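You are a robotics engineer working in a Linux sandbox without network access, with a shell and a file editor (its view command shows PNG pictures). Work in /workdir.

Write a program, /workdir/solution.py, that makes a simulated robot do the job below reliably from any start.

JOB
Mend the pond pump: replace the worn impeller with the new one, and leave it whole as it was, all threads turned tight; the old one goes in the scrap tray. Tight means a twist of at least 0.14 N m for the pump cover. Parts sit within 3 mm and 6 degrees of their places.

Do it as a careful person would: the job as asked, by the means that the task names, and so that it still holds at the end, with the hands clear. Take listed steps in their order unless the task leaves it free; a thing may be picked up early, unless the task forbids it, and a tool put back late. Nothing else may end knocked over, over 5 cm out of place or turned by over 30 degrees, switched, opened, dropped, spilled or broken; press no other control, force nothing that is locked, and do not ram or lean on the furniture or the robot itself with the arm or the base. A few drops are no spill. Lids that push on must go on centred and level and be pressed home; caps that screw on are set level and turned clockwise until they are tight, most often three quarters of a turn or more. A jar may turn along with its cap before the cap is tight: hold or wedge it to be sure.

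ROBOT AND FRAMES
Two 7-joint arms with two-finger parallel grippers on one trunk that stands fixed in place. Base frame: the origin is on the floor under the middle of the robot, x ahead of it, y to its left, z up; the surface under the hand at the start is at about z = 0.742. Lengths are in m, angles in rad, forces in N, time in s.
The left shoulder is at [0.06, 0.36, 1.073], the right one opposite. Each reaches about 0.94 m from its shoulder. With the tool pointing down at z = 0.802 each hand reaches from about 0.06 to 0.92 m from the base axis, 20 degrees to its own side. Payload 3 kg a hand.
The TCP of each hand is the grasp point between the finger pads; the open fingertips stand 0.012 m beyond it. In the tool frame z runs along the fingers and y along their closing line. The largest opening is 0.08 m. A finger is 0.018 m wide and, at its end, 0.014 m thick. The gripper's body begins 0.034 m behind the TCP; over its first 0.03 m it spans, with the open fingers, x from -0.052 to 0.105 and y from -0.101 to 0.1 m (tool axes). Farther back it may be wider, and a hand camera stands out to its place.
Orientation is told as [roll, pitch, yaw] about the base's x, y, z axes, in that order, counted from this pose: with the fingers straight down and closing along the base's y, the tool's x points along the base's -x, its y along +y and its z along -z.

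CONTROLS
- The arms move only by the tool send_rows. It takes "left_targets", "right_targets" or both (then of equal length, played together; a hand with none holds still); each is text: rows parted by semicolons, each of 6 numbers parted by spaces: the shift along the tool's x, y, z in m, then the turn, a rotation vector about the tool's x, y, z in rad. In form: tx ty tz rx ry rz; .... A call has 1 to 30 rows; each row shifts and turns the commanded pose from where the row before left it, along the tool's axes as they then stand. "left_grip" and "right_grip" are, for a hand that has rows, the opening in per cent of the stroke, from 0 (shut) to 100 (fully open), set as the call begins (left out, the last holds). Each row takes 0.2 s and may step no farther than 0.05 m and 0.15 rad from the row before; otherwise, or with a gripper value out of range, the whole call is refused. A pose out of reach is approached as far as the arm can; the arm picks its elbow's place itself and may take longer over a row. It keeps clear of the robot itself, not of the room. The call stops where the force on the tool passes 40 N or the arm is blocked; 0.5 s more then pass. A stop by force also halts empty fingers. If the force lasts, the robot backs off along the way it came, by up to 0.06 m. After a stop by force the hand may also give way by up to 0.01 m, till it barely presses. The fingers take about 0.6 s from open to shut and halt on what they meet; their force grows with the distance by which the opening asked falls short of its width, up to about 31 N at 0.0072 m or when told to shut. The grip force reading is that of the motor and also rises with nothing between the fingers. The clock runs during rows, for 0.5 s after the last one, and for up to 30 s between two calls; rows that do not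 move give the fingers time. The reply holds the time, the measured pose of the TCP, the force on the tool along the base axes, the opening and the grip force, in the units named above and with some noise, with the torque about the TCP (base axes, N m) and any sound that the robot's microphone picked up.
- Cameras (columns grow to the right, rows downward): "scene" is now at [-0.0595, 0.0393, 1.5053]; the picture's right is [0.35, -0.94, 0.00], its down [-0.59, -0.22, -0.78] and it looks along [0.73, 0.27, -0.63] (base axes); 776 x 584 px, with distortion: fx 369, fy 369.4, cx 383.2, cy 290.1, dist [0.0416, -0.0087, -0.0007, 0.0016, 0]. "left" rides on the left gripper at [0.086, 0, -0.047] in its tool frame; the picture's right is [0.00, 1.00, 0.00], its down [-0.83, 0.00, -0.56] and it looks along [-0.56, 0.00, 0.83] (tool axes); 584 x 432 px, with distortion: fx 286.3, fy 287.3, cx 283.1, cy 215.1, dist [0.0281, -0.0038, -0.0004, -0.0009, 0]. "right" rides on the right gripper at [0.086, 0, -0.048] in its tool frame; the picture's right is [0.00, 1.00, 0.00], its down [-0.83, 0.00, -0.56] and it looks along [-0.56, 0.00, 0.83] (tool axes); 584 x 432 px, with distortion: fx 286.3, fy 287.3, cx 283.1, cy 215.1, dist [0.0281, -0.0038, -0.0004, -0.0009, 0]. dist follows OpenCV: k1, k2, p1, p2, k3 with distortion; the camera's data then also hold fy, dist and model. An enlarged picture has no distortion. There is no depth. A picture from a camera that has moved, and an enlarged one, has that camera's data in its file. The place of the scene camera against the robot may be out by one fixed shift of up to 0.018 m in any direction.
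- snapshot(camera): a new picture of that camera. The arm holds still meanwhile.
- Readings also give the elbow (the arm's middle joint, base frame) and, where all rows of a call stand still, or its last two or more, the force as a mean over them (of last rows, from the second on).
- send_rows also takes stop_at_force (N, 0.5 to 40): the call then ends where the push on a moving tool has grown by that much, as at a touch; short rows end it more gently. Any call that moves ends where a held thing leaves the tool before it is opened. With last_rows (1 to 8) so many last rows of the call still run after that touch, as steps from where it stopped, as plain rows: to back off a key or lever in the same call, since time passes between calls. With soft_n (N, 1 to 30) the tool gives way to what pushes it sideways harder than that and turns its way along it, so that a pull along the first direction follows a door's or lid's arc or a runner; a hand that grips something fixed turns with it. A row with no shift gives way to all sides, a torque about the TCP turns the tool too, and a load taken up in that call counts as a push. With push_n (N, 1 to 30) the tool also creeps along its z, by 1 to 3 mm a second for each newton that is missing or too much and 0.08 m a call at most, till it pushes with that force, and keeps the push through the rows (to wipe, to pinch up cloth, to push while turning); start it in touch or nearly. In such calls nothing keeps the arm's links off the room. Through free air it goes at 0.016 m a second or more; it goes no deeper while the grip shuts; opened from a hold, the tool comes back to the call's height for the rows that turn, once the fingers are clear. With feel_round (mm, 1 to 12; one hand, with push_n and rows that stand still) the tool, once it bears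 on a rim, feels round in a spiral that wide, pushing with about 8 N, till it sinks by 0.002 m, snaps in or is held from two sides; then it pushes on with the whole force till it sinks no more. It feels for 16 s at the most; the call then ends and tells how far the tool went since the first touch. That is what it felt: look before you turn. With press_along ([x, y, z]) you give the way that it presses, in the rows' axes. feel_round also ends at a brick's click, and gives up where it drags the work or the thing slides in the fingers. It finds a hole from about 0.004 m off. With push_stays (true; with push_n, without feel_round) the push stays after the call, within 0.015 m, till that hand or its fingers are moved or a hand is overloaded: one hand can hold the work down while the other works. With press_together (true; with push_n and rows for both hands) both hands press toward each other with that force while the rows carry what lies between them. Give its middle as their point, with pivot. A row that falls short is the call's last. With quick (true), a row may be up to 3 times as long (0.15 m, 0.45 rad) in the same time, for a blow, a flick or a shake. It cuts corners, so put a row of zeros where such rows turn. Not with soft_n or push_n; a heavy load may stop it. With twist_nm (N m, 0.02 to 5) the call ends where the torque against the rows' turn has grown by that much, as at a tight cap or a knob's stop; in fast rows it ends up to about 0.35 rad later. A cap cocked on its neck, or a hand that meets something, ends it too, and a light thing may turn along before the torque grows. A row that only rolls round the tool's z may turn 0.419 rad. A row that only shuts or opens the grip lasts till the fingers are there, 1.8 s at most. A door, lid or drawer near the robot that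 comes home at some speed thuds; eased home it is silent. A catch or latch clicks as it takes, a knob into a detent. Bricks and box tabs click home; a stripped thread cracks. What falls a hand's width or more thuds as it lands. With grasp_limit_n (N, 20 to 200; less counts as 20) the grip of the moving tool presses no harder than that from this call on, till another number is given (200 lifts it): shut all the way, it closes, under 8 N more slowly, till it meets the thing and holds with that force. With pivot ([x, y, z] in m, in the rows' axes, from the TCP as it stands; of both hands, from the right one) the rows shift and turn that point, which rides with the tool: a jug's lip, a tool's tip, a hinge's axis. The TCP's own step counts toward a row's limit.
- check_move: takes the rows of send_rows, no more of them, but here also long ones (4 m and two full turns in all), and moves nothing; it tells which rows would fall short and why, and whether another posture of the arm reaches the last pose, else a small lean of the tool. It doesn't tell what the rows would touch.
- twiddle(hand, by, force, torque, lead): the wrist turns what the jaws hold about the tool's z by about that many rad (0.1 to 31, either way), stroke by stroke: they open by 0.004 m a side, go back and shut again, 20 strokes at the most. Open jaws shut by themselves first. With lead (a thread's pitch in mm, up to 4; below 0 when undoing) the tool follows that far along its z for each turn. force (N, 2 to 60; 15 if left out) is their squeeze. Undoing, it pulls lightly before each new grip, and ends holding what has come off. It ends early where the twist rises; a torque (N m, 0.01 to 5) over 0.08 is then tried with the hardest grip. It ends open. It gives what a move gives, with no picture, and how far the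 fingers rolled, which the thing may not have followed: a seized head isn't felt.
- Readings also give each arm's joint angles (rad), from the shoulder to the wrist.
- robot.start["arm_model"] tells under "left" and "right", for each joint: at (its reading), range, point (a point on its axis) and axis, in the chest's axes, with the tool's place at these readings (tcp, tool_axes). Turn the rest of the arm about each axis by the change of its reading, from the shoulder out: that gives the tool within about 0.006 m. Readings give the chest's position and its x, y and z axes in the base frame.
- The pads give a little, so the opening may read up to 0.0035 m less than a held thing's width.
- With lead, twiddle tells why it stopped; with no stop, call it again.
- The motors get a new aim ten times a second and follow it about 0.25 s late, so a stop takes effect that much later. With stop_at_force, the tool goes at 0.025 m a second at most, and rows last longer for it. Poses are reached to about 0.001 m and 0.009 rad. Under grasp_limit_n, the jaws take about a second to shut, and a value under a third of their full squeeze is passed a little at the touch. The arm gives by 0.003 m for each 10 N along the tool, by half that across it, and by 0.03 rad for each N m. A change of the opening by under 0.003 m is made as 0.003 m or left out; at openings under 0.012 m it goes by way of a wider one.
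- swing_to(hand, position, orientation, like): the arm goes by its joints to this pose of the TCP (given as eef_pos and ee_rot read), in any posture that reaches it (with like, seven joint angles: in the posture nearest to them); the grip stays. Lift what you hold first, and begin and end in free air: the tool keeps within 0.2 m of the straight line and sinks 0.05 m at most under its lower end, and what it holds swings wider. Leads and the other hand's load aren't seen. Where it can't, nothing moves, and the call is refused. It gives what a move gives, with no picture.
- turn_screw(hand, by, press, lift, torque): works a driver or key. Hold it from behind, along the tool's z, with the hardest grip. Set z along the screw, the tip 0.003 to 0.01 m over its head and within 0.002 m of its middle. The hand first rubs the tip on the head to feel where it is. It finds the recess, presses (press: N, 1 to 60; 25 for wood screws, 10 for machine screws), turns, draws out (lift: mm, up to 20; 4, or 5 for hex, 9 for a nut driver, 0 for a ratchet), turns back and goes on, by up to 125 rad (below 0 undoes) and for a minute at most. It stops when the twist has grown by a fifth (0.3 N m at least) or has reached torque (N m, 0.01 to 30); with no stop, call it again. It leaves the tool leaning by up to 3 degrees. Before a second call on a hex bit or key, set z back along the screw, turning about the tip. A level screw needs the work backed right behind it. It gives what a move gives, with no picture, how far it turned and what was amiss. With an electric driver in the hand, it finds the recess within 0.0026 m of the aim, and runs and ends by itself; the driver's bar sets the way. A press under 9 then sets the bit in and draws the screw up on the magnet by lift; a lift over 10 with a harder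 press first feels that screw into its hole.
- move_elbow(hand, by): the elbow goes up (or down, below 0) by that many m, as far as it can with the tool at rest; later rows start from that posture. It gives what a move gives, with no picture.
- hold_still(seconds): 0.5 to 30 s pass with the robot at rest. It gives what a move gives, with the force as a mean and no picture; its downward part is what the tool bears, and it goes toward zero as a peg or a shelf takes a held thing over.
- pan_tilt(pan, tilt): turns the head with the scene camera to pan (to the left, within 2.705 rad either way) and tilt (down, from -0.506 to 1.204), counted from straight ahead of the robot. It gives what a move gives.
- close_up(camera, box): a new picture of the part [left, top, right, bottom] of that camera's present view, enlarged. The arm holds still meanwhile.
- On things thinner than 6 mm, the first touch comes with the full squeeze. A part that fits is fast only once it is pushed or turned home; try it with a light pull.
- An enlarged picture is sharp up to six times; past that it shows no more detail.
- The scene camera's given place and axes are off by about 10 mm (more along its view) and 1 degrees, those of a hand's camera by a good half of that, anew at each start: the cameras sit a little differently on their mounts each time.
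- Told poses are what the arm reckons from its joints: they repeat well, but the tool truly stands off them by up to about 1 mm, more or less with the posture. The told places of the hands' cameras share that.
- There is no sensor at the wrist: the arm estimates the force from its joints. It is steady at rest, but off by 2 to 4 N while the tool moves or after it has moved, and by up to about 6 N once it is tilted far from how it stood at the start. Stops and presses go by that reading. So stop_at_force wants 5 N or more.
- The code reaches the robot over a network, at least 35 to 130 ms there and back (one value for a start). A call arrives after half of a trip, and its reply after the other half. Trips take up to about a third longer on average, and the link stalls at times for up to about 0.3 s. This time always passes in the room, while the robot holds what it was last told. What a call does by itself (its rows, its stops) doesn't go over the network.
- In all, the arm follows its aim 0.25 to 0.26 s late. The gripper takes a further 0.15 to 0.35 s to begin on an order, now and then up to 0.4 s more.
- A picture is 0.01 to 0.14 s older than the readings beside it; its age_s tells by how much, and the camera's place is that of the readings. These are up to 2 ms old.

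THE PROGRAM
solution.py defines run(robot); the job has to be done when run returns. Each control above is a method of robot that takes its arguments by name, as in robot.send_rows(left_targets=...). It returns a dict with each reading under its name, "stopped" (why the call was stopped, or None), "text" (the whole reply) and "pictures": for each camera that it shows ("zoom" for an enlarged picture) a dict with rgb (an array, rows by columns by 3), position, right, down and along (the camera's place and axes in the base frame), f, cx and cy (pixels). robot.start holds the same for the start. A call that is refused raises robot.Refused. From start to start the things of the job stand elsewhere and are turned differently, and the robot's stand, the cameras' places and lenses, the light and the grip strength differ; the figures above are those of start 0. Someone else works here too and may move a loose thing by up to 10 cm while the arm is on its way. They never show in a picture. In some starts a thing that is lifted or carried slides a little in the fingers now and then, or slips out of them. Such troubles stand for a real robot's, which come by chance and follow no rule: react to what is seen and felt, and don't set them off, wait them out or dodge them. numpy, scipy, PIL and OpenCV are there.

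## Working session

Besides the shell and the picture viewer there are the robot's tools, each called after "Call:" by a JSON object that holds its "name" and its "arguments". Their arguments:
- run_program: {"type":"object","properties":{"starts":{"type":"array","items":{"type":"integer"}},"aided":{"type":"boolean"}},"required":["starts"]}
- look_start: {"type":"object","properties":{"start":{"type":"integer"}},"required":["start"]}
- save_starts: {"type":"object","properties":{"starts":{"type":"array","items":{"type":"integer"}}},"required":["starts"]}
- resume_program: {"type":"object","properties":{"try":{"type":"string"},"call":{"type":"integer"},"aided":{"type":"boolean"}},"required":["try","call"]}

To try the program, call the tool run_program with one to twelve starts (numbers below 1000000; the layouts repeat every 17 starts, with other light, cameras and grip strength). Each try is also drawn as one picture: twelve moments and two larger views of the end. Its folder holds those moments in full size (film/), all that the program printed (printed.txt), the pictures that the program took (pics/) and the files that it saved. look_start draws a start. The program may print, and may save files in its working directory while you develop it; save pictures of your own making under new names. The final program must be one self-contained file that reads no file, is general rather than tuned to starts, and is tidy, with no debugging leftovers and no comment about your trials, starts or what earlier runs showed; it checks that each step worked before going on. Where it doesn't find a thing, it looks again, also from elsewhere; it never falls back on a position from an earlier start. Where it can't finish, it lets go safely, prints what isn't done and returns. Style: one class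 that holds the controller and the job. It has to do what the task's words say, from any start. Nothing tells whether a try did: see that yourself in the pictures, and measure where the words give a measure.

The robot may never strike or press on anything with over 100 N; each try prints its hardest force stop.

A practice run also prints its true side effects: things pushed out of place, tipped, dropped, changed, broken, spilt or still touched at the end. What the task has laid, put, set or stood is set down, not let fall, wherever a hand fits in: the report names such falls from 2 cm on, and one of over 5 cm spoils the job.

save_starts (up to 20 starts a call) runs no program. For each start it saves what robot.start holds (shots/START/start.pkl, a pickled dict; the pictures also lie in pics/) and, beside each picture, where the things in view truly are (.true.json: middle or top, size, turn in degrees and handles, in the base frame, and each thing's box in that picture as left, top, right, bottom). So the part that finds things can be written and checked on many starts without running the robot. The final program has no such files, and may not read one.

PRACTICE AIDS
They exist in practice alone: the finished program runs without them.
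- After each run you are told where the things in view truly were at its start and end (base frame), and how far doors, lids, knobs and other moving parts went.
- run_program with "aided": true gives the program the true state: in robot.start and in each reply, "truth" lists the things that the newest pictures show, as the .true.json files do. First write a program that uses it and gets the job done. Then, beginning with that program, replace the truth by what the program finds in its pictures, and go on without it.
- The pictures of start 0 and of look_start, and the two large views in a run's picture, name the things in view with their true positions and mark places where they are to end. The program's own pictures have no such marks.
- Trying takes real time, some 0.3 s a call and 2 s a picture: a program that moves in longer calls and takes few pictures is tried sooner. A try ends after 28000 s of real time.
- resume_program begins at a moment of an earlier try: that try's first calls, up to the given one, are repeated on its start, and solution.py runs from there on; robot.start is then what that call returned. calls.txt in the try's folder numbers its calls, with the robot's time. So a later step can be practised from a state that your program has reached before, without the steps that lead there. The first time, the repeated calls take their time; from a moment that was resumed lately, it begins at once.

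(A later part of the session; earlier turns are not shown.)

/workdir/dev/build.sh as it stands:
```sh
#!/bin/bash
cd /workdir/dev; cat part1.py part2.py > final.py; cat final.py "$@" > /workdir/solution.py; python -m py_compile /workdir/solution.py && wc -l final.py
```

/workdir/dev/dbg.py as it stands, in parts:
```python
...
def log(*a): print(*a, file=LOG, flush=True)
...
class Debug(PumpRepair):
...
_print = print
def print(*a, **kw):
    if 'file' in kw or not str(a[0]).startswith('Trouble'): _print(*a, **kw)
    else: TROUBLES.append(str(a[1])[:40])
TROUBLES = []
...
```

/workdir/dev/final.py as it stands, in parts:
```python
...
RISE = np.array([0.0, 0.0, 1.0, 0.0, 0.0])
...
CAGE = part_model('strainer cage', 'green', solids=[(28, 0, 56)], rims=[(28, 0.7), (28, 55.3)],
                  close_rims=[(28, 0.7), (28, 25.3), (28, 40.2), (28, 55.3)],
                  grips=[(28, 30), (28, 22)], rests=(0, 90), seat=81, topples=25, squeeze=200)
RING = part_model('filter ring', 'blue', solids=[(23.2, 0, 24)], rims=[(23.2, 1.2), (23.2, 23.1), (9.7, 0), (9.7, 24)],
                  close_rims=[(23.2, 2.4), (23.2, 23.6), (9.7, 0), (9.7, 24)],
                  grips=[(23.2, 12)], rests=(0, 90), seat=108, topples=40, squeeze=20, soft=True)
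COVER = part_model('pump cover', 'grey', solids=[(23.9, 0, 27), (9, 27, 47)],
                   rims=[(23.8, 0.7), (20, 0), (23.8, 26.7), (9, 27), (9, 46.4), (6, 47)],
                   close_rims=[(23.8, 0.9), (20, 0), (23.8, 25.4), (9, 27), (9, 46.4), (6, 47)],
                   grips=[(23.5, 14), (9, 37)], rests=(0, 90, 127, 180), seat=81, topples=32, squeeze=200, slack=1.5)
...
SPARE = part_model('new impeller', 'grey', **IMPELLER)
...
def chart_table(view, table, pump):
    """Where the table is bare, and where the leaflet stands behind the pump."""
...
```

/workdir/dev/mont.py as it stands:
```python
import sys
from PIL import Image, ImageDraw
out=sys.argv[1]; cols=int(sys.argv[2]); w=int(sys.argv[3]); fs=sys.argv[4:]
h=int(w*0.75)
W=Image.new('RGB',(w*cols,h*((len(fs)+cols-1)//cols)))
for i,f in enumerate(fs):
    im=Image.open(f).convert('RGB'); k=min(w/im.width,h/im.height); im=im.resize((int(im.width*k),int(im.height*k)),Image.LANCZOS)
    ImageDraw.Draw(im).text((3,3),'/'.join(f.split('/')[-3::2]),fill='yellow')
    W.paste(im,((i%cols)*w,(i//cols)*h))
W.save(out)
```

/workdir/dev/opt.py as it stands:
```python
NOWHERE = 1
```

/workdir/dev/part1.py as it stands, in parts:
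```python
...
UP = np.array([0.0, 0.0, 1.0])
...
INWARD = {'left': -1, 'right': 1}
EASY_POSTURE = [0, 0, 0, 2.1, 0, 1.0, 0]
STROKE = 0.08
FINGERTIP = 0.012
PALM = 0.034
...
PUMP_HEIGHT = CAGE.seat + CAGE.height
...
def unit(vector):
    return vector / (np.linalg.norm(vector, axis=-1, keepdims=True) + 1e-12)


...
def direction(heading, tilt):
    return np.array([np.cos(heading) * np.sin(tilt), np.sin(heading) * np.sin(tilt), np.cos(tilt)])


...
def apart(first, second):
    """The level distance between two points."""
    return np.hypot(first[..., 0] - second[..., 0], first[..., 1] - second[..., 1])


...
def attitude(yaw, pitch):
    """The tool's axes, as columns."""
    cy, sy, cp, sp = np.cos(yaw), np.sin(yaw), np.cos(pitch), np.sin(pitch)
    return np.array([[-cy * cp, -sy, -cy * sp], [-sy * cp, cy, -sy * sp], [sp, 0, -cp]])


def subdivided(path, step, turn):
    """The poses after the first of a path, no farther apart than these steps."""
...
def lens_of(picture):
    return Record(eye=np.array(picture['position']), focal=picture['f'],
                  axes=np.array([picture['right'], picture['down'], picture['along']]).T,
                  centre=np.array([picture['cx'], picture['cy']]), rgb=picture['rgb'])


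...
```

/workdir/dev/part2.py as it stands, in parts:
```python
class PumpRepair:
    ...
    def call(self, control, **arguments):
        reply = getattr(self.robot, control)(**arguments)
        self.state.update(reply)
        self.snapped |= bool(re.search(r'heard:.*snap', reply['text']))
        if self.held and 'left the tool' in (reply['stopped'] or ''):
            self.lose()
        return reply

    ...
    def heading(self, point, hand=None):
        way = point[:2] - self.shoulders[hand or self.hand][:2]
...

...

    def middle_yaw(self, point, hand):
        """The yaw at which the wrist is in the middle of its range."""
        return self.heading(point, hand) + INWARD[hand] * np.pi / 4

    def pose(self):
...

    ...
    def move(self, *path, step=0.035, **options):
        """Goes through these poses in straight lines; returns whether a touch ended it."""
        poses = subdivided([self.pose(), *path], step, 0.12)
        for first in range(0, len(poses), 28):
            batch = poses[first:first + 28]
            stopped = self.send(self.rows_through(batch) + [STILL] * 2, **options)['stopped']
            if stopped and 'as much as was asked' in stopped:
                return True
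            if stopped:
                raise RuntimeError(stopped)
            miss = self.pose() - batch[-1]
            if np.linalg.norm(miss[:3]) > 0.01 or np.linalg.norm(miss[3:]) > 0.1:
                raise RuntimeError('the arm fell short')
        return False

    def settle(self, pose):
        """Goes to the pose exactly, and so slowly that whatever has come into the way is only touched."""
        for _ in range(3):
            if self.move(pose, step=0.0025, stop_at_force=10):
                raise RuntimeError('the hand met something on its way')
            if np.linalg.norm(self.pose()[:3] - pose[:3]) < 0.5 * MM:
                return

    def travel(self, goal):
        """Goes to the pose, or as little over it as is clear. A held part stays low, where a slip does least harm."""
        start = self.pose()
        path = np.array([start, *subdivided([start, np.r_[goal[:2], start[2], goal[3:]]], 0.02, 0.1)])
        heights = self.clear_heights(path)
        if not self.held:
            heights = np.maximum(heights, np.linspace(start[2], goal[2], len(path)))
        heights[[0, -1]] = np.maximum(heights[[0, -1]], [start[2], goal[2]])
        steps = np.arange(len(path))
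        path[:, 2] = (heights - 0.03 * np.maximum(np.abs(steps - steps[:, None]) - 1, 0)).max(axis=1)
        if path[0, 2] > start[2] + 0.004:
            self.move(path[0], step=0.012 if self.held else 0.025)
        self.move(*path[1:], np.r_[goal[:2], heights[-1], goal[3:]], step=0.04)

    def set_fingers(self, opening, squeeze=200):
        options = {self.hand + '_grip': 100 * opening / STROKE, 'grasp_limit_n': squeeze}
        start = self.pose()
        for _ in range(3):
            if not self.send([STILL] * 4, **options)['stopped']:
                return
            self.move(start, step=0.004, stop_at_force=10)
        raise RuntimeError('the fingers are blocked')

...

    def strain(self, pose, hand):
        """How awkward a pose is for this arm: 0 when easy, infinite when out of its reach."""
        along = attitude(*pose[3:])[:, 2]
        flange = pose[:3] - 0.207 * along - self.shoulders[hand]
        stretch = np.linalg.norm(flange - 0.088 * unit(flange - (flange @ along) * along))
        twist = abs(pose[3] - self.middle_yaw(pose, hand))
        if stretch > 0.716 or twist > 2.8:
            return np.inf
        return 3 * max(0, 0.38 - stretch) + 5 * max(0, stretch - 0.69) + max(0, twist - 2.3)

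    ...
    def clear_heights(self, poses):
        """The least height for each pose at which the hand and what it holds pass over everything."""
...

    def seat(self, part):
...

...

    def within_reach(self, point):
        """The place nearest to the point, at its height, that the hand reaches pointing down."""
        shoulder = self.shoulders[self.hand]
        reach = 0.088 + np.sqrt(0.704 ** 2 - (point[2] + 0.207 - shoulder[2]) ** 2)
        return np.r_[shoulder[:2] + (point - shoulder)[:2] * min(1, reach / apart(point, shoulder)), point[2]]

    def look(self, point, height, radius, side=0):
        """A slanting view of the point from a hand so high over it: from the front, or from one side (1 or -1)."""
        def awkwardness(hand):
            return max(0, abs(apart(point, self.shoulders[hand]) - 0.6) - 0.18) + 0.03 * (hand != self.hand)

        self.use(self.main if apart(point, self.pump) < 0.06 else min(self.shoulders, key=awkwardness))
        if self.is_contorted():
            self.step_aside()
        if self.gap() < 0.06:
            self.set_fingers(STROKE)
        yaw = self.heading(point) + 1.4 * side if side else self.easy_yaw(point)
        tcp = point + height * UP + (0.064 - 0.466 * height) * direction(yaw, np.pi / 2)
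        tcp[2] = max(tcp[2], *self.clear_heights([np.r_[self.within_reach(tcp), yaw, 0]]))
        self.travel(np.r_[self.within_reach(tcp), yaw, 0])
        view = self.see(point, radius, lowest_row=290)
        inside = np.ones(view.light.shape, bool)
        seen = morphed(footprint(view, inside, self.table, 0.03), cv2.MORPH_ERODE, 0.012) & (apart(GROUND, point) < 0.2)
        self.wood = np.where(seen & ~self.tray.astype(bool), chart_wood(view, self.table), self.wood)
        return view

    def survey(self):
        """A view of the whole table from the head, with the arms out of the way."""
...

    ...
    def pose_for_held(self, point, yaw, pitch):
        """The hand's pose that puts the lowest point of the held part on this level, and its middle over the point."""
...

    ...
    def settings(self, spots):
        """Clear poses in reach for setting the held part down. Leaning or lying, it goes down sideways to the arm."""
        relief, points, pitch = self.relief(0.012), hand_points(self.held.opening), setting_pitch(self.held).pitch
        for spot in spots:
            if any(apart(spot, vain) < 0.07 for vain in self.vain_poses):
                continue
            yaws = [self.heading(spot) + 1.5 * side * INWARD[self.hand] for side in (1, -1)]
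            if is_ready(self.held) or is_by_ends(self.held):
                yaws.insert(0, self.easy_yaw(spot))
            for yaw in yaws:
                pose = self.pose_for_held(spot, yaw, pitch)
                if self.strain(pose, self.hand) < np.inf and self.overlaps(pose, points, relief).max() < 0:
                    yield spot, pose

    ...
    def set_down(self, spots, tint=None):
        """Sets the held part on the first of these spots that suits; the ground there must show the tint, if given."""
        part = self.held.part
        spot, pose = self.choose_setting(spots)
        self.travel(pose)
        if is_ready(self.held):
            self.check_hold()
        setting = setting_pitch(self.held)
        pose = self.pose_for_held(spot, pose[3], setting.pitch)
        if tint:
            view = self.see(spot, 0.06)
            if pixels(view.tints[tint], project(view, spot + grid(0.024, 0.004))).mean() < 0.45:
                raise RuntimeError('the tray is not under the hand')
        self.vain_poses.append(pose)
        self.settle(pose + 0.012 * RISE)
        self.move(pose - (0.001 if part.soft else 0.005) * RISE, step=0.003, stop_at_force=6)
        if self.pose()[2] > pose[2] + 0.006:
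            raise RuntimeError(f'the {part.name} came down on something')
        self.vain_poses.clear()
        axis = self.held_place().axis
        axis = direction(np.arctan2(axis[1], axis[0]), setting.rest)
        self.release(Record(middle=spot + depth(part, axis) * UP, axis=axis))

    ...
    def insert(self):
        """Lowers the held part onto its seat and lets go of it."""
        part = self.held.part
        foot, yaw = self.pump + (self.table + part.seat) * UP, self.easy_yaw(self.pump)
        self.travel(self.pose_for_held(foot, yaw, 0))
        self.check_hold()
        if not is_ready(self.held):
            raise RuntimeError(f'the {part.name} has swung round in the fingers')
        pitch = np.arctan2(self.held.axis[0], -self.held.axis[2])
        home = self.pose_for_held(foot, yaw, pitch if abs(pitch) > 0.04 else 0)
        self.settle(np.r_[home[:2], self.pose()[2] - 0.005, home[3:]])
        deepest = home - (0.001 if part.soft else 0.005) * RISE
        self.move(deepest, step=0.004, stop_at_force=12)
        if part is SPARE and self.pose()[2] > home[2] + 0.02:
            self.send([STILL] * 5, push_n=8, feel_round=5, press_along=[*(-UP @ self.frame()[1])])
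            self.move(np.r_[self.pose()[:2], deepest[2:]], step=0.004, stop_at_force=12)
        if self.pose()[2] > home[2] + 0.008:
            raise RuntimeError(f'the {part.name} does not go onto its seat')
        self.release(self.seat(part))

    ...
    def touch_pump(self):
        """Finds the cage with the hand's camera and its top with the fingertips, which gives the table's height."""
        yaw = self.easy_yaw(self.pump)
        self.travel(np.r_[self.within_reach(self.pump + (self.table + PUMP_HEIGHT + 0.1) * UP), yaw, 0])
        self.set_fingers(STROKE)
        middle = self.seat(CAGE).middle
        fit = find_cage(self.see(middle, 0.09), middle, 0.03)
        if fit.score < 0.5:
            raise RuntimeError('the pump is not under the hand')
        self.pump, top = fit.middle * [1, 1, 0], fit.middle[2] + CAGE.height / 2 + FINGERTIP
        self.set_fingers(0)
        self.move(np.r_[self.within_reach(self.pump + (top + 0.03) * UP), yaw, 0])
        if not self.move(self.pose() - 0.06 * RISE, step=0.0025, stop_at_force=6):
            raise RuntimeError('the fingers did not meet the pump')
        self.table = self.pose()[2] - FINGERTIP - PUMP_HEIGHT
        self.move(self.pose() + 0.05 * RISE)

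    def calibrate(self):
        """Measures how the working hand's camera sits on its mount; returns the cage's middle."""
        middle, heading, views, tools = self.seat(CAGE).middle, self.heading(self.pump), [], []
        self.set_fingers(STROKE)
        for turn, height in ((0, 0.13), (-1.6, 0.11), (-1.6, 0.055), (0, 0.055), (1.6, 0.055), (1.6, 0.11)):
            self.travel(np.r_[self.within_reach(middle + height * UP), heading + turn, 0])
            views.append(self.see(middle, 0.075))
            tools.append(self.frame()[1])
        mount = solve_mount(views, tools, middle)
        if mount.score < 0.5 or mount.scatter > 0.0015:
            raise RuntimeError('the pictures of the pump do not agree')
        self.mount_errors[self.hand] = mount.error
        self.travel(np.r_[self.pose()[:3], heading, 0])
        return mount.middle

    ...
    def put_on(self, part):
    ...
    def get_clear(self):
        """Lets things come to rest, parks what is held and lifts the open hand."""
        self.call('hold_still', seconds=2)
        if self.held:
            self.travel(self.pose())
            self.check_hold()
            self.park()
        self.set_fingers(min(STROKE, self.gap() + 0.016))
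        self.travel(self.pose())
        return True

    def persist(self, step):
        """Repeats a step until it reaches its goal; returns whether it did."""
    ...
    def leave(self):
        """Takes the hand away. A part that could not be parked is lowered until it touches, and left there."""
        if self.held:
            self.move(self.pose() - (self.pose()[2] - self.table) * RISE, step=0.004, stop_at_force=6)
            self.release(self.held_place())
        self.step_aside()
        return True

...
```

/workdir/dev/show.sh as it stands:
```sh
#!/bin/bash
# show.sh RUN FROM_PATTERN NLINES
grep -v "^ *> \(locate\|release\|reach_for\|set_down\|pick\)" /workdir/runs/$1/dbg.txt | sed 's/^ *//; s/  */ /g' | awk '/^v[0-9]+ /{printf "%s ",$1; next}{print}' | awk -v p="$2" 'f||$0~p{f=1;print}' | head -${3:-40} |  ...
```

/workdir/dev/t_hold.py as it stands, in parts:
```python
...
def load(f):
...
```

View /tmp/m.png

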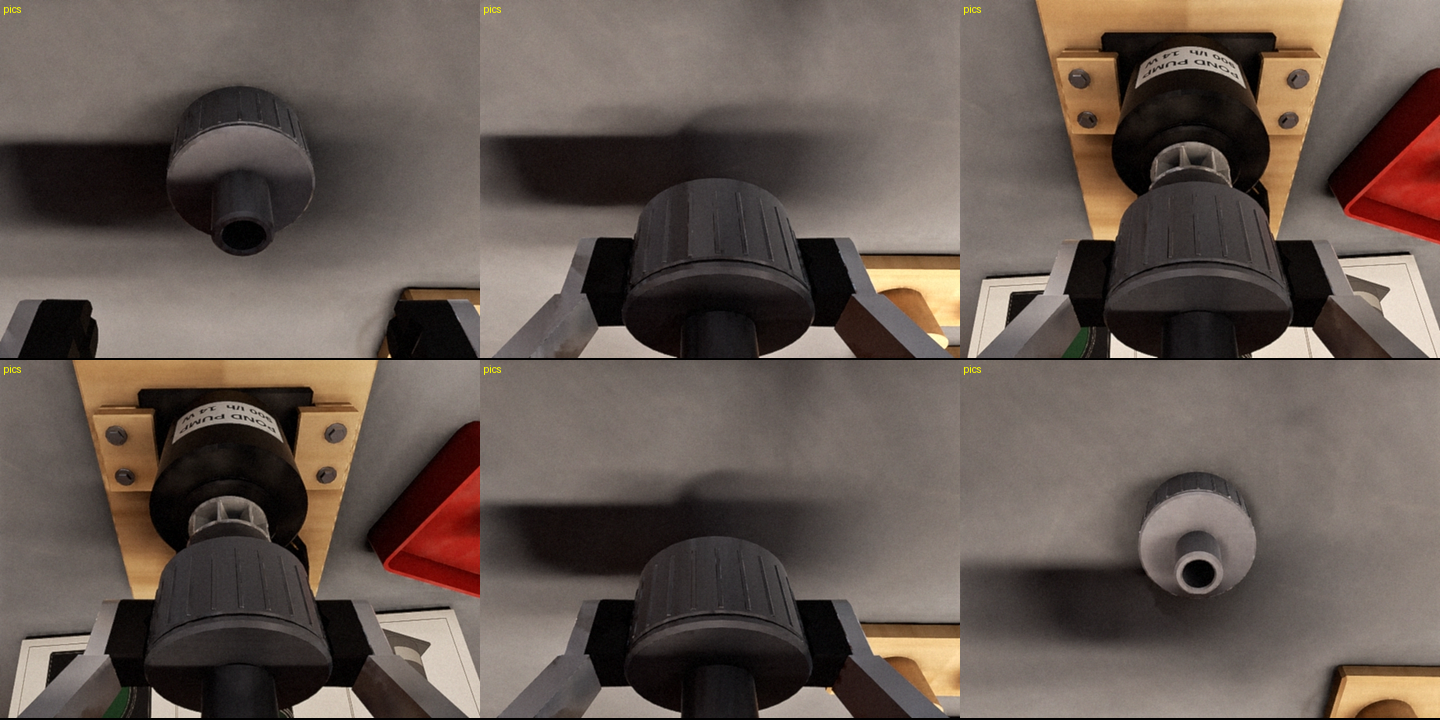

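```bash
cd /workdir/dev; python - <<'E'
s=open('part2.py').read()
def rep(old,new):
    global s
    assert s.count(old)==1,(old,s.count(old)); s=s.replace(old,new)
rep('''    def settle(self, pose):
        """Goes to the pose exactly, and so slowly that whatever has come into the way is only touched."""
        for _ in range(3):
            if self.move(pose, step=0.0025, stop_at_force=10):
''','''    def feel(self, pose, force):
        """Creeps toward the pose; returns whether a touch of this force ended it."""
        return self.move(pose, step=0.0025, stop_at_force=force)

    def settle(self, pose):
        """Goes to the pose exactly, with nothing in the way."""
        for _ in range(3):
            if self.feel(pose, 10):
''')
rep("self.move(start, step=0.004, stop_at_force=10)","self.feel(start, 10)")
rep("self.move(pose - (0.001 if part.soft else 0.005) * RISE, step=0.003, stop_at_force=6)","self.feel(pose - (0.001 if part.soft else 0.005) * RISE, 6)")
rep("self.move(deepest, step=0.004, stop_at_force=12)","self.feel(deepest, 12)")
rep("self.move(np.r_[self.pose()[:2], deepest[2:]], step=0.004, stop_at_force=12)","self.feel(np.r_[self.pose()[:2], deepest[2:]], 12)")
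rep("self.move(self.pose() - 0.06 * RISE, step=0.0025, stop_at_force=6)","self.feel(self.pose() - 0.06 * RISE, 6)")
rep("self.move(self.pose() - (self.pose()[2] - self.table) * RISE, step=0.004, stop_at_force=6)","self.feel(self.pose() - (self.pose()[2] - self.table) * RISE, 6)")
open('part2.py','w').write(s)
E
grep -n "stop_at_force" part2.py; echo "NOWHERE = 2" > opt.py; ./build.sh dbg.py opt.py
```

```text
91:        return self.move(pose, step=0.0025, stop_at_force=force)
526:            self.move(self.pose() - 0.003 * RISE, step=0.001, stop_at_force=6)
1261 final.py
```

Call:
{"name": "run_program", "arguments": {"starts": [60,61,62,63,64,65,66,67,68,69], "aided": true}}

```text
start 60: the program ran to its end; ended at 734 s after 319 calls; force stops 0; side effects: none; picture: runs/033_start60/film.png
truly, at the start (base frame, m): new impeller middle [0.653, -0.225, 0.769], turned 82.0 degrees; filter ring middle [0.77, -0.05, 0.862], turned -90.0 degrees; pump cover middle [0.77, -0.05, 0.847], turned -90.0 degrees; strainer cage middle [0.77, -0.05, 0.851], turned -90.0 degrees; scrap tray top [0.666, 0.2, 0.746], turned -112.0 degrees; scrap tray middle [0.666, 0.2, 0.757], turned -112.0 degrees
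truly, at the end (base frame, m): new impeller middle [0.77, -0.05, 0.818], turned 81.0 degrees; filter ring middle [0.77, -0.05, 0.862], turned -89.0 degrees; pump cover middle [0.77, -0.05, 0.847], turned 89.0 degrees; strainer cage middle [0.77, -0.05, 0.851], turned -91.0 degrees; worn impeller middle [0.67, 0.195, 0.773], turned -89.0 degrees; scrap tray top [0.666, 0.2, 0.746], turned -112.0 degrees
The pump is mended.
0 troubles []

start 61: the program ran to its end; ended at 815 s after 387 calls; force stops 0; side effects: none; picture: runs/033_start61/film.png
truly, at the start (base frame, m): new impeller middle [0.58, -0.33, 0.769], turned 155.0 degrees; filter ring middle [0.67, -0.1, 0.862], turned -90.0 degrees; pump cover middle [0.67, -0.1, 0.847], turned -90.0 degrees; strainer cage middle [0.67, -0.1, 0.851], turned -90.0 degrees; scrap tray top [0.64, 0.161, 0.746], turned -91.0 degrees; scrap tray middle [0.64, 0.161, 0.757], turned -91.0 degrees
truly, at the end (base frame, m): filter ring middle [0.669, -0.101, 0.862], turned 30.0 degrees; pump cover middle [0.67, -0.1, 0.847], turned 91.0 degrees; strainer cage middle [0.67, -0.1, 0.851], turned -90.0 degrees; worn impeller middle [0.64, 0.165, 0.773], turned -90.0 degrees; scrap tray top [0.64, 0.161, 0.746], turned -91.0 degrees
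The pump is mended.
5 troubles ['the filter ring is no longer where it wa', 'the filter ring slipped from the fingers']

start 62: the program ran to its end; ended at 649 s after 289 calls; force stops 0; side effects: none; picture: runs/033_start62/film.png
truly, at the start (base frame, m): new impeller middle [0.685, -0.117, 0.769], turned -46.0 degrees; filter ring middle [0.62, 0.0, 0.862], turned -90.0 degrees; pump cover middle [0.62, 0.0, 0.847], turned -90.0 degrees; strainer cage middle [0.62, 0.0, 0.851], turned -90.0 degrees; scrap tray top [0.685, 0.16, 0.746], turned -86.0 degrees; spares holder middle [0.538, -0.123, 0.76], turned -79.0 degrees; scrap tray middle [0.685, 0.16, 0.757], turned -86.0 degrees
truly, at the end (base frame, m): new impeller middle [0.62, 0.0, 0.818], turned -32.0 degrees; filter ring middle [0.619, 0.0, 0.862], turned -91.0 degrees; pump cover middle [0.62, 0.0, 0.847], turned -95.0 degrees; strainer cage middle [0.62, 0.0, 0.851], turned -92.0 degrees; worn impeller middle [0.688, 0.155, 0.773], turned -90.0 degrees; scrap tray top [0.685, 0.16, 0.746], turned -86.0 degrees
The pump is mended.
0 troubles []

start 63: the program ran to its end; ended at 663 s after 296 calls; force stops 0; side effects: none; picture: runs/033_start63/film.png
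truly, at the start (base frame, m): new impeller middle [0.758, -0.1, 0.769], turned -11.0 degrees; filter ring middle [0.72, 0.0, 0.862], turned -90.0 degrees; pump cover middle [0.72, 0.0, 0.847], turned -90.0 degrees; strainer cage middle [0.72, 0.0, 0.851], turned -90.0 degrees; scrap tray top [0.621, 0.192, 0.746], turned -53.0 degrees; scrap tray middle [0.621, 0.192, 0.757], turned -53.0 degrees; spares holder middle [0.572, -0.072, 0.76], turned -118.0 degrees
truly, at the end (base frame, m): new impeller middle [0.72, 0.001, 0.818], turned 19.0 degrees; filter ring middle [0.72, 0.0, 0.862], turned -90.0 degrees; pump cover middle [0.72, 0.0, 0.847], turned 91.0 degrees; strainer cage middle [0.72, 0.0, 0.851], turned -90.0 degrees; worn impeller middle [0.623, 0.184, 0.773], turned -90.0 degrees; scrap tray top [0.621, 0.192, 0.746], turned -53.0 degrees
The pump is mended.
0 troubles []

start 64: the program ran to its end; ended at 677 s after 310 calls; force stops 0; side effects: none; picture: runs/033_start64/film.png
truly, at the start (base frame, m): new impeller middle [0.617, -0.279, 0.769], turned -108.0 degrees; filter ring middle [0.72, -0.05, 0.862], turned -90.0 degrees; pump cover middle [0.72, -0.05, 0.847], turned -90.0 degrees; strainer cage middle [0.72, -0.05, 0.851], turned -90.0 degrees; scrap tray top [0.592, 0.197, 0.746], turned -89.0 degrees; scrap tray middle [0.592, 0.197, 0.757], turned -89.0 degrees
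truly, at the end (base frame, m): new impeller middle [0.72, -0.05, 0.818], turned -108.0 degrees; filter ring middle [0.72, -0.049, 0.862], turned -91.0 degrees; pump cover middle [0.72, -0.05, 0.847], turned 86.0 degrees; strainer cage middle [0.72, -0.05, 0.851], turned -89.0 degrees; worn impeller middle [0.591, 0.197, 0.773], turned -90.0 degrees; scrap tray top [0.592, 0.197, 0.746], turned -89.0 degrees
The pump is mended.
1 troubles ['the strainer cage slipped from the finge']

start 65: the program ran to its end; ended at 813 s after 370 calls; force stops 0; side effects: none; picture: runs/033_start65/film.png
truly, at the start (base frame, m): new impeller middle [0.593, -0.24, 0.769], turned 1.0 degrees; filter ring middle [0.72, -0.1, 0.862], turned -90.0 degrees; pump cover middle [0.72, -0.1, 0.847], turned -90.0 degrees; strainer cage middle [0.72, -0.1, 0.851], turned -90.0 degrees; scrap tray top [0.747, 0.122, 0.746], turned -60.0 degrees; scrap tray middle [0.747, 0.122, 0.757], turned -60.0 degrees; spares holder middle [0.705, -0.266, 0.76], turned -105.0 degrees
truly, at the end (base frame, m): filter ring middle [0.72, -0.1, 0.862], turned -88.0 degrees; pump cover middle [0.72, -0.1, 0.847], turned 88.0 degrees; strainer cage middle [0.72, -0.1, 0.851], turned -90.0 degrees; worn impeller middle [0.747, 0.116, 0.773], turned -90.0 degrees; scrap tray top [0.747, 0.122, 0.746], turned -60.0 degrees
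The pump is mended.
3 troubles ['the filter ring slipped from the fingers', 'the pump cover slipped from the fingers']

start 66: the program ran to its end; ended at 740 s after 332 calls; force stops 0; side effects: none; picture: runs/033_start66/film.png
truly, at the start (base frame, m): new impeller middle [0.748, 0.041, 0.769], turned -78.0 degrees; filter ring middle [0.72, -0.05, 0.862], turned -90.0 degrees; pump cover middle [0.72, -0.05, 0.847], turned -90.0 degrees; strainer cage middle [0.72, -0.05, 0.851], turned -90.0 degrees; scrap tray top [0.653, 0.231, 0.746], turned -104.0 degrees; scrap tray middle [0.653, 0.231, 0.757], turned -104.0 degrees; spares holder middle [0.73, -0.217, 0.76], turned -56.0 degrees
truly, at the end (base frame, m): new impeller middle [0.721, -0.05, 0.818], turned -108.0 degrees; filter ring middle [0.72, -0.05, 0.862], turned -117.0 degrees; pump cover middle [0.72, -0.05, 0.847], turned -91.0 degrees; strainer cage middle [0.72, -0.05, 0.851], turned -90.0 degrees; worn impeller middle [0.653, 0.233, 0.773], turned -90.0 degrees; scrap tray top [0.653, 0.231, 0.746], turned -104.0 degrees
The pump is mended.
1 troubles ['the filter ring is no longer where it wa']

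start 67: the program ran to its end; ended at 647 s after 298 calls; force stops 0; side effects: none; picture: runs/033_start67/film.png
truly, at the start (base frame, m): new impeller middle [0.625, -0.23, 0.769], turned -34.0 degrees; filter ring middle [0.57, -0.1, 0.862], turned -90.0 degrees; pump cover middle [0.57, -0.1, 0.847], turned -90.0 degrees; strainer cage middle [0.57, -0.1, 0.851], turned -90.0 degrees; scrap tray top [0.614, 0.178, 0.746], turned -62.0 degrees; spares holder middle [0.491, -0.263, 0.76], turned -95.0 degrees; pond pump leaflet middle [0.85, 0.0, 0.875], turned -94.0 degrees; scrap tray middle [0.614, 0.178, 0.757], turned -62.0 degrees
truly, at the end (base frame, m): new impeller middle [0.57, -0.099, 0.818], turned -34.0 degrees; filter ring middle [0.57, -0.1, 0.862], turned -89.0 degrees; pump cover middle [0.57, -0.1, 0.847], turned 76.0 degrees; strainer cage middle [0.57, -0.1, 0.851], turned -90.0 degrees; worn impeller middle [0.62, 0.176, 0.773], turned -91.0 degrees; scrap tray top [0.614, 0.178, 0.746], turned -62.0 degrees; spares holder middle [0.491, -0.263, 0.76], turned -95.0 degrees
The pump is mended.
0 troubles []

start 68: the program ran to its end; ended at 697 s after 305 calls; force stops 0; side effects: none; picture: runs/033_start68/film.png
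truly, at the start (base frame, m): new impeller middle [0.668, -0.037, 0.769], turned 158.0 degrees; filter ring middle [0.77, 0.05, 0.862], turned -90.0 degrees; pump cover middle [0.77, 0.05, 0.847], turned -90.0 degrees; strainer cage middle [0.77, 0.05, 0.851], turned -90.0 degrees; scrap tray top [0.651, 0.285, 0.746], turned -60.0 degrees; scrap tray middle [0.651, 0.285, 0.757], turned -60.0 degrees; spares holder middle [0.755, -0.159, 0.76], turned -65.0 degrees
truly, at the end (base frame, m): new impeller middle [0.77, 0.05, 0.818], turned 158.0 degrees; filter ring middle [0.769, 0.049, 0.862], turned -89.0 degrees; pump cover middle [0.77, 0.05, 0.847], turned -59.0 degrees; strainer cage middle [0.77, 0.05, 0.851], turned -89.0 degrees; worn impeller middle [0.663, 0.281, 0.773], turned -90.0 degrees; scrap tray top [0.651, 0.285, 0.746], turned -60.0 degrees
The pump is mended.
1 troubles ['the pump cover is no longer where it was']

start 69: the program ran to its end; ended at 739 s after 350 calls; force stops 0; side effects: none; picture: runs/033_start69/film.png
truly, at the start (base frame, m): new impeller middle [0.816, -0.241, 0.769], turned 70.0 degrees; filter ring middle [0.77, -0.1, 0.862], turned -90.0 degrees; pump cover middle [0.77, -0.1, 0.847], turned -90.0 degrees; strainer cage middle [0.77, -0.1, 0.851], turned -90.0 degrees; scrap tray top [0.674, 0.157, 0.746], turned -72.0 degrees; spares holder middle [0.667, -0.293, 0.76], turned -67.0 degrees; scrap tray middle [0.674, 0.157, 0.757], turned -72.0 degrees
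truly, at the end (base frame, m): new impeller middle [0.769, -0.1, 0.818], turned 70.0 degrees; filter ring middle [0.761, -0.1, 0.874], turned 148.0 degrees; pump cover middle [0.77, -0.1, 0.847], turned 89.0 degrees; strainer cage middle [0.574, -0.108, 0.77], turned -90.0 degrees; worn impeller middle [0.666, 0.136, 0.773], turned -90.0 degrees; scrap tray top [0.674, 0.157, 0.746], turned -72.0 degrees; spares holder middle [0.667, -0.293, 0.76], turned -67.0 degrees; pond pump leaflet middle [1.062, -0.015, 0.875], turned -103.0 degrees; scrap tray middle [0.674, 0.157, 0.757], turned -72.0 degrees
Not done: fit the filter ring, press the strainer cage home, get the hands clear
18 troubles ['the arm fell short', 'the filter ring is no longer where it wa', 'the filter ring slipped from the fingers']
```

```bash
cd /workdir/dev; ./show.sh 033_start69 "put_on.*filter ring" 48 260
```

```text
> put_on #220 t524 filter ring
v047 < inspect filter ring ([0.5283 0.036 0.7529] tilt 0.6 hd -176 sc 0.95) -> ([0.5285 0.0361 0.7529] tilt 0.5 hd -177 sc 0.95) TRUE err [ 1.5 0.1 -1.1] tilt 0
< choose_grasp right grasp([0.5285 0.0361 0.7579 0. 0. ] w46 m[0. 0. 5.] a[ 0.01 -0. -1. ]) clash -3.3
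v048 !! reach_for #226: RuntimeError('the filter ring is no longer where it was') right [ 0.5287 0.0359 0.8258 0.005 -0.007 ] gap 0.0683 q [0.593, 0.555, 0.11, 1.977, -0.106, 0.609, 0.768]
> get_clear #226 t532 
> put_on #229 t537 filter ring
v049 < inspect filter ring ([0.5285 0.0361 0.7529] tilt 0.5 hd -177 sc 0.95) -> None TRUE [0.598, -0.032, 0.754] tilt 0
v050 v051 < inspect filter ring ([ 0.5997 -0.0341 0.7523] tilt 0.4 hd 160 sc 0.94) -> ([ 0.5992 -0.0322 0.7535] tilt 0.7 hd 156 sc 0.95) TRUE err [ 1.2 -0.2 -0.5] tilt 0
< choose_grasp right grasp([ 0.5996 -0.0309 0.7583 1.309 0.2618] w46 m[0. 0. 5.] a[ 0.26 0.01 -0.97]) clash -1.8
v052 < close_on 0.0435 2.1
#246 t567 send_rows {} [ 0.5994 -0.0303 0.7994 1.302 0.264 ] F [0.9, 2.9, 0.3] gap 0.0432 stopped in row 4 (right hand): the held thing left the tool; the commanded pose is now the measured one 
!! pick #246: RuntimeError('the filter ring slipped from the fingers') right [ 0.5994 -0.0303 0.7994 1.302 0.264 ] gap 0.0432 q [0.396, 0.747, 0.218, 1.682, -0.394, 0.965, -0.464]
> get_clear #246 t567 
> put_on #250 t574 filter ring
v053 v054 < inspect filter ring ([ 0.5991 -0.0316 0.7946] tilt 0.7 hd 146 sc 0.00) -> ([ 0.6002 -0.0319 0.7546] tilt 1.3 hd 141 sc 0.95) TRUE err [1.2 0.1 0.6] tilt 0
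< choose_grasp right grasp([ 0.5999 -0.0307 0.7594 1.8326 0.2618] w46 m[ 0. -0. 5.] a[ 0.24 0.01 -0.97]) clash -2.9
v055 < close_on 0.0424 1.1
v056 < check_hold m [ 0.5 -0. 5.7] a [ 0.256 -0. -0.967] sc 0.70 gap 0.0424 TRUE err [-0.4 -0.5 0.7] tilt 0
> insert #268 t610 
v057 < check_hold m [-0.7 0. 5.3] a [ 0.252 -0. -0.968] sc 0.63 gap 0.0424 TRUE err [0.1 0.2 0.3] tilt 14
#272 t618 send_rows {'stop_at_force': 10} [ 0.7694 -0.1006 0.9021 0.0025 0.246 ] F [-0.5, 1.6, 0.1] gap 0.0424 right hand out of reach, approached as far as the arm can: row 1 (row 1: the arm is stretched; short by 0.003 m and 0.0 rad) 
#276 t627 send_rows {} [ 0.7687 -0.1012 0.8856 -0.0035 0.253 ] F [0.3, 2.1, -0.8] gap 0.0684 right hand out of reach, approached as far as the arm can: row 2 (row 2: the arm is stretched; short by 0.018 m and 0.0 rad) 
!! release #276: RuntimeError('the arm fell short') right [ 0.7687 -0.1012 0.8856 -0.0035 0.253 ] gap 0.0684 q [0.307, 1.312, 0.084, 0.389, 0.002, 1.681, 0.342]
> get_clear #276 t627 
> put_on #280 t634 filter ring
#282 t637 send_rows {} [ 0.7832 -0.0994 0.9732 -0.0032 0.094 ] F [0.3, 1.8, -1.4] gap 0.08 right hand out of reach, approached as far as the arm can: row 3 (row 3: joint 4 at its end (1 is at the shoulder); short by 0.003 m and 0.087 rad) 
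v058 #284 t639 send_rows {} [ 0.7847 -0.0989 0.9744 -0.0976 0.085 ] F [0.5, 1.8, -0.3] gap 0.08 right hand out of reach, approached as far as the arm can: row 2 (row 2: joint 4 at its end (1 is at the shoulder); short by 0.004 m and 0.087 rad) 
!! inspect #284: RuntimeError('the arm fell short') right [ 0.7847 -0.0989 0.9744 -0.0976 0.085 ] gap 0.08 q [0.332, 1.346, 0.072, 0.112, -0.038, 1.763, 0.443]
> get_clear #284 t639 
> put_on #287 t644 filter ring
#288 t645 send_rows {} [ 0.7855 -0.0988 0.9749 -0.089 0.086 ] F [0.3, 1.4, -0.3] gap 0.08 right hand out of reach, approached as far as the arm can: row 1 (row 1: joint 4 at its end (1 is at the shoulder); short by 0.002 m and 0.052 rad) 
!! inspect #288: RuntimeError('the arm fell short') right [ 0.7855 -0.0988 0.9749 -0.089 0.086 ] gap 0.08 q [0.33, 1.342, 0.073, 0.12, -0.035, 1.756, 0.433]
> get_clear #288 t645 
> put_on #291 t650 filter ring
#292 t651 send_rows {} [ 0.7853 -0.0989 0.9748 -0.0802 0.077 ] F [0.5, 1.5, -0.7] gap 0.08 right hand out of reach, approached as far as the arm can: row 1 (row 1: joint 4 at its end (1 is at the shoulder); short by 0.002 m and 0.052 rad) 
!! inspect #292: RuntimeError('the arm fell short') right [ 0.7853 -0.0989 0.9748 -0.0802 0.077 ] gap 0.08 q [0.333, 1.36, 0.072, 0.089, -0.038, 1.763, 0.424]
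> get_clear #292 t651 
> put_on #295 t657 filter ring
v059 #298 t661 send_rows {} [ 0.7859 -0.0945 0.9767 0.2721 0.07 ] F [0.5, 2.0, -0.1] gap 0.08 right hand out of reach, approached as far as the arm can: row 5 (row 5: joint 4 at its end (1 is at the shoulder); short by 0.004 m and 0.105 rad) 
!! inspect #298: RuntimeError('the arm fell short') right [ 0.7859 -0.0945 0.9767 0.2721 0.07 ] gap 0.08 q [0.311, 1.346, 0.532, 0.127, -0.517, 1.756, 0.105]
> get_clear #298 t661 
> put_on #301 t666 filter ring
#302 t667 send_rows {} [ 0.789 -0.0946 0.9772 0.1802 0.054 ] F [-0.3, 2.9, 0.7] gap 0.08 right hand out of reach, approached as far as the arm can: row 2 (row 2: joint 4 at its end (1 is at the shoulder); short by 0.003 m and 0.052 rad) 
!! inspect #302: RuntimeError('the arm fell short') right [ 0.789 -0.0946 0.9772 0.1802 0.054 ] gap 0.08 q [0.295, 1.361, 0.794, 0.12, -0.771, 1.751, 0.202]
> get_clear #302 t667 
> put_on #305 t673 filter ring
#306 t674 send_rows {} [ 0.7892 -0.0956 0.9767 0.162 0.054 ] F [0.5, 0.7, -0.1] gap 0.08 right hand out of reach, approached as far as the arm can: row 1 (row 1: joint 4 at its end (1 is at the shoulder); short by 0.004 m and 0.07 rad) 
!! inspect #306: RuntimeError('the arm fell short') right [ 0.7892 -0.0956 0.9767 0.162 0.054 ] gap 0.08 q [0.293, 1.368, 0.88, 0.112, -0.853, 1.754, 0.218]
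```

```bash
cd /workdir/runs/033_start69; python /workdir/dev/mont.py /tmp/m.png 3 480 v056.jpg v057.jpg v058.jpg; python - <<'E'
import pickle
for i in (57,58,59):
    d=pickle.load(open('v%03d.pkl'%i,'rb')); print(d['truth']['filter ring']['centre'], d['truth']['filter ring']['tilt'], d['frame'][0])
E
sed -n 270,284p calls.txt | tr '\n' ';'
```

```text
[0.773, -0.1, 0.902] 14 [ 0.7725 -0.0998  0.9076]
[0.761, -0.1, 0.874] 42 [ 0.7832 -0.0994  0.9732]
[0.761, -0.1, 0.874] 42 [ 0.7875 -0.0984  0.9741]
270 615.1 s close_up;271 617.4 s send_rows;272 618.2 s send_rows;273 619.3 s send_rows;274 623.6 s send_rows;275 625.5 s send_rows;276 626.6 s send_rows;277 629.1 s hold_still;278 630.7 s send_rows;279 632.3 s send_rows;280 634.0 s send_rows;281 635.4 s send_rows;282 636.6 s send_rows;283 636.7 s close_up;284 638.6 s send_rows;
```

View /tmp/m.png

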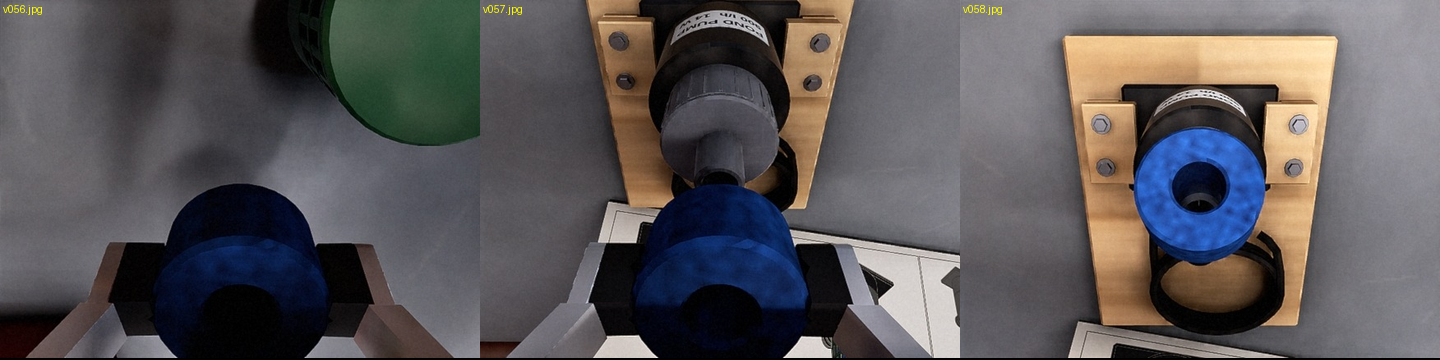

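```bash
cd /workdir/dev; python - <<'E'
s=open('part2.py').read()
def rep(old,new):
    global s
    assert s.count(old)==1,(old,s.count(old)); s=s.replace(old,new)
rep('''        poses = subdivided([self.pose(), *path], step, 0.12)
''','''        poses = [self.within_reach(pose) for pose in subdivided([self.pose(), *path], step, 0.12)]
''')
rep('''        start = self.pose()
        path = np.array([start,''','''        start, goal = self.pose(), self.within_reach(goal)
        path = np.array([start,''')
rep('''    def strain(self, pose, hand):
        """How awkward a pose is for this arm: 0 when easy, infinite when out of its reach."""
        along = attitude(*pose[3:])[:, 2]
        flange = pose[:3] - 0.207 * along - self.shoulders[hand]
        stretch = np.linalg.norm(flange - 0.088 * unit(flange - (flange @ along) * along))
        twist = abs(pose[3] - self.middle_yaw(pose, hand))
        if stretch > 0.716 or twist > 2.8:
''','''    def bend_elbow(self):
        """An elbow that has gone past straight cannot draw the hand back, so it is swung over."""
        joints = list(self.state[self.hand + '_joint angles'])
        if joints[3] < STRAIGHT_ELBOW:
            joints[3] = 2 * STRAIGHT_ELBOW
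            self.call('swing_to', hand=self.hand, position=self.within_reach(self.pose())[:3].tolist(),
                      orientation=list(self.state[self.hand + '_ee_rot']), like=joints)

    def stretch(self, pose, hand):
        """How far the wrist is from the shoulder at this pose."""
        along = attitude(*pose[3:])[:, 2]
        flange = pose[:3] - 0.207 * along - self.shoulders[hand]
        return np.linalg.norm(flange - 0.088 * unit(flange - (flange @ along) * along))

    def within_reach(self, pose):
        """The pose, drawn in toward the shoulder if it is too far out."""
        outward = np.r_[direction(self.heading(pose), np.pi / 2), 0, 0]
        for _ in range(3):
            pose = pose - max(0, self.stretch(pose, self.hand) - REACH) * outward
        return pose

    def strain(self, pose, hand):
        """How awkward a pose is for this arm: 0 when easy, infinite when out of its reach."""
        stretch, twist = self.stretch(pose, hand), abs(pose[3] - self.middle_yaw(pose, hand))
        if stretch > REACH or twist > 2.8:
''')
rep('''    def within_reach(self, point):
        """The place nearest to the point, at its height, that the hand reaches pointing down."""
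        shoulder = self.shoulders[self.hand]
        reach = 0.088 + np.sqrt(0.704 ** 2 - (point[2] + 0.207 - shoulder[2]) ** 2)
        return np.r_[shoulder[:2] + (point - shoulder)[:2] * min(1, reach / apart(point, shoulder)), point[2]]

''','')
rep('''        tcp = point + height * UP + (0.064 - 0.466 * height) * direction(yaw, np.pi / 2)
        tcp[2] = max(tcp[2], *self.clear_heights([np.r_[self.within_reach(tcp), yaw, 0]]))
        self.travel(np.r_[self.within_reach(tcp), yaw, 0])
''','''        self.travel(np.r_[point + height * UP + (0.064 - 0.466 * height) * direction(yaw, np.pi / 2), yaw, 0])
''')
rep("np.r_[self.within_reach(self.pump + (self.table + PUMP_HEIGHT + 0.1) * UP), yaw, 0]","np.r_[self.pump[:2], self.table + PUMP_HEIGHT + 0.1, yaw, 0]")
rep("np.r_[self.within_reach(self.pump + (top + 0.03) * UP), yaw, 0]","np.r_[self.pump[:2], top + 0.03, yaw, 0]")
rep("np.r_[self.within_reach(middle + height * UP), heading + turn, 0]","np.r_[middle + height * UP, heading + turn, 0]")
rep('''        home = self.pose_for_held(foot, yaw, pitch if abs(pitch) > 0.04 else 0)
''','''        home = self.pose_for_held(foot, yaw, pitch if abs(pitch) > 0.04 else 0)
        if self.stretch(np.r_[home[:2], self.pose()[2], home[3:]], self.hand) > REACH:
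            home = self.pose_for_held(foot, self.sideways_yaws(self.pump)[0], home[4])
            self.travel(home)
''')
rep('''            yaws = [self.heading(spot) + 1.5 * side * INWARD[self.hand] for side in (1, -1)]
''','''            yaws = self.sideways_yaws(spot)
''')
rep('''    def middle_yaw(self, point, hand):''','''    def sideways_yaws(self, point):
        """The yaws at which leaning the hand takes no more reach."""
        return [self.heading(point) + 1.5 * side * INWARD[self.hand] for side in (1, -1)]

    def middle_yaw(self, point, hand):''')
rep('''        self.call('hold_still', seconds=2)
''','''        self.call('hold_still', seconds=2)
        self.bend_elbow()
''')
open('part2.py','w').write(s)
s=open('part1.py').read()
rep("STROKE = 0.08\n","STRAIGHT_ELBOW = 0.47\nREACH = 0.716\nSTROKE = 0.08\n")
open('part1.py','w').write(s)
E
grep -n "within_reach" part2.py; grep "calibrate\|touch_pump" /workdir/runs/033_start69/dbg.txt
cat > res.py <<'E'

def run(robot):
    st = dict(robot.start); st['pictures'] = {}
    for h in ('left', 'right'): st['pictures'][h] = robot.snapshot(camera=h)['pictures'][h]
    scene = robot.snapshot(camera='scene')['pictures']['scene']; st['pictures']['scene'] = scene
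    class R:
        start = st; Refused = robot.Refused
        def __getattr__(self, n): return getattr(robot, n)
    d = Debug(R()); d.lenses['scene'] = lens_of(scene)
    SETUP(d)
    _print(len(TROUBLES), 'troubles', sorted(set(TROUBLES))[:4])
E
```

```text
80:        poses = [self.within_reach(pose) for pose in subdivided([self.pose(), *path], step, 0.12)]
107:        start, goal = self.pose(), self.within_reach(goal)
152:            self.call('swing_to', hand=self.hand, position=self.within_reach(self.pose())[:3].tolist(),
161:    def within_reach(self, pose):
  < touch_pump [ 0.7742 -0.0992  0.    ] table 0.7426
  < calibrate left [ 0.7706 -0.098   0.8516] [ 0.0011 -0.0045 -0.0038 -0.0035  0.0162 -0.0331]
  < calibrate right [ 0.771  -0.1001  0.8516] [ 0.0033 -0.0004  0.0033 -0.0015 -0.0042 -0.0034]
```

```bash
cd /workdir/dev; cat > opt.py <<'E'
def SETUP(d):
    d.table, d.pump, d.main, d.hand = 0.7426, np.array([0.771, -0.1001, 0]), 'right', 'right'
    d.mount_errors['left'] = np.array([0.0011, -0.0045, -0.0038, -0.0035, 0.0162, -0.0331])
    d.mount_errors['right'] = np.array([0.0033, -0.0004, 0.0033, -0.0015, -0.0042, -0.0034])
    d.places = {p.name: d.seat(p) for p in (RING, COVER, SPARE)}
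    d.places[CAGE.name] = Record(middle=np.array([0.574, -0.108, 0.77]), axis=UP)
    log(d.state['right_joint angles'], d.pose())
    d.get_clear()
    log(d.state['right_joint angles'], d.pose())
    d.bare, d.leaflet = chart_table(d.survey(), d.table, d.pump)
    _print(d.persist(lambda: d.put_on(RING)), d.persist(lambda: d.put_on(CAGE)), d.persist(d.leave))
E
./build.sh dbg.py res.py opt.py
```

```text
1281 final.py
```

Call:
{"name": "resume_program", "arguments": {"try": "033_start69", "call": 284, "aided": true}}

```text
start 69: the program ran to its end; ended at 906 s after 146 calls; force stops 0; side effects: none; picture: runs/034_start69/film.png
truly, at the start (base frame, m): new impeller middle [0.816, -0.241, 0.769], turned 70.0 degrees; filter ring middle [0.77, -0.1, 0.862], turned -90.0 degrees; pump cover middle [0.77, -0.1, 0.847], turned -90.0 degrees; strainer cage middle [0.77, -0.1, 0.851], turned -90.0 degrees; scrap tray top [0.674, 0.157, 0.746], turned -72.0 degrees; spares holder middle [0.667, -0.293, 0.76], turned -67.0 degrees; scrap tray middle [0.674, 0.157, 0.757], turned -72.0 degrees
truly, at the end (base frame, m): filter ring middle [0.77, -0.1, 0.862], turned 133.0 degrees; pump cover middle [0.77, -0.1, 0.847], turned 89.0 degrees; strainer cage middle [0.77, -0.1, 0.851], turned -118.0 degrees; worn impeller middle [0.666, 0.136, 0.773], turned -90.0 degrees; scrap tray top [0.674, 0.157, 0.746], turned -72.0 degrees
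True True True
2 troubles ['the filter ring slipped from the fingers', 'the strainer cage slipped from the finge']
```

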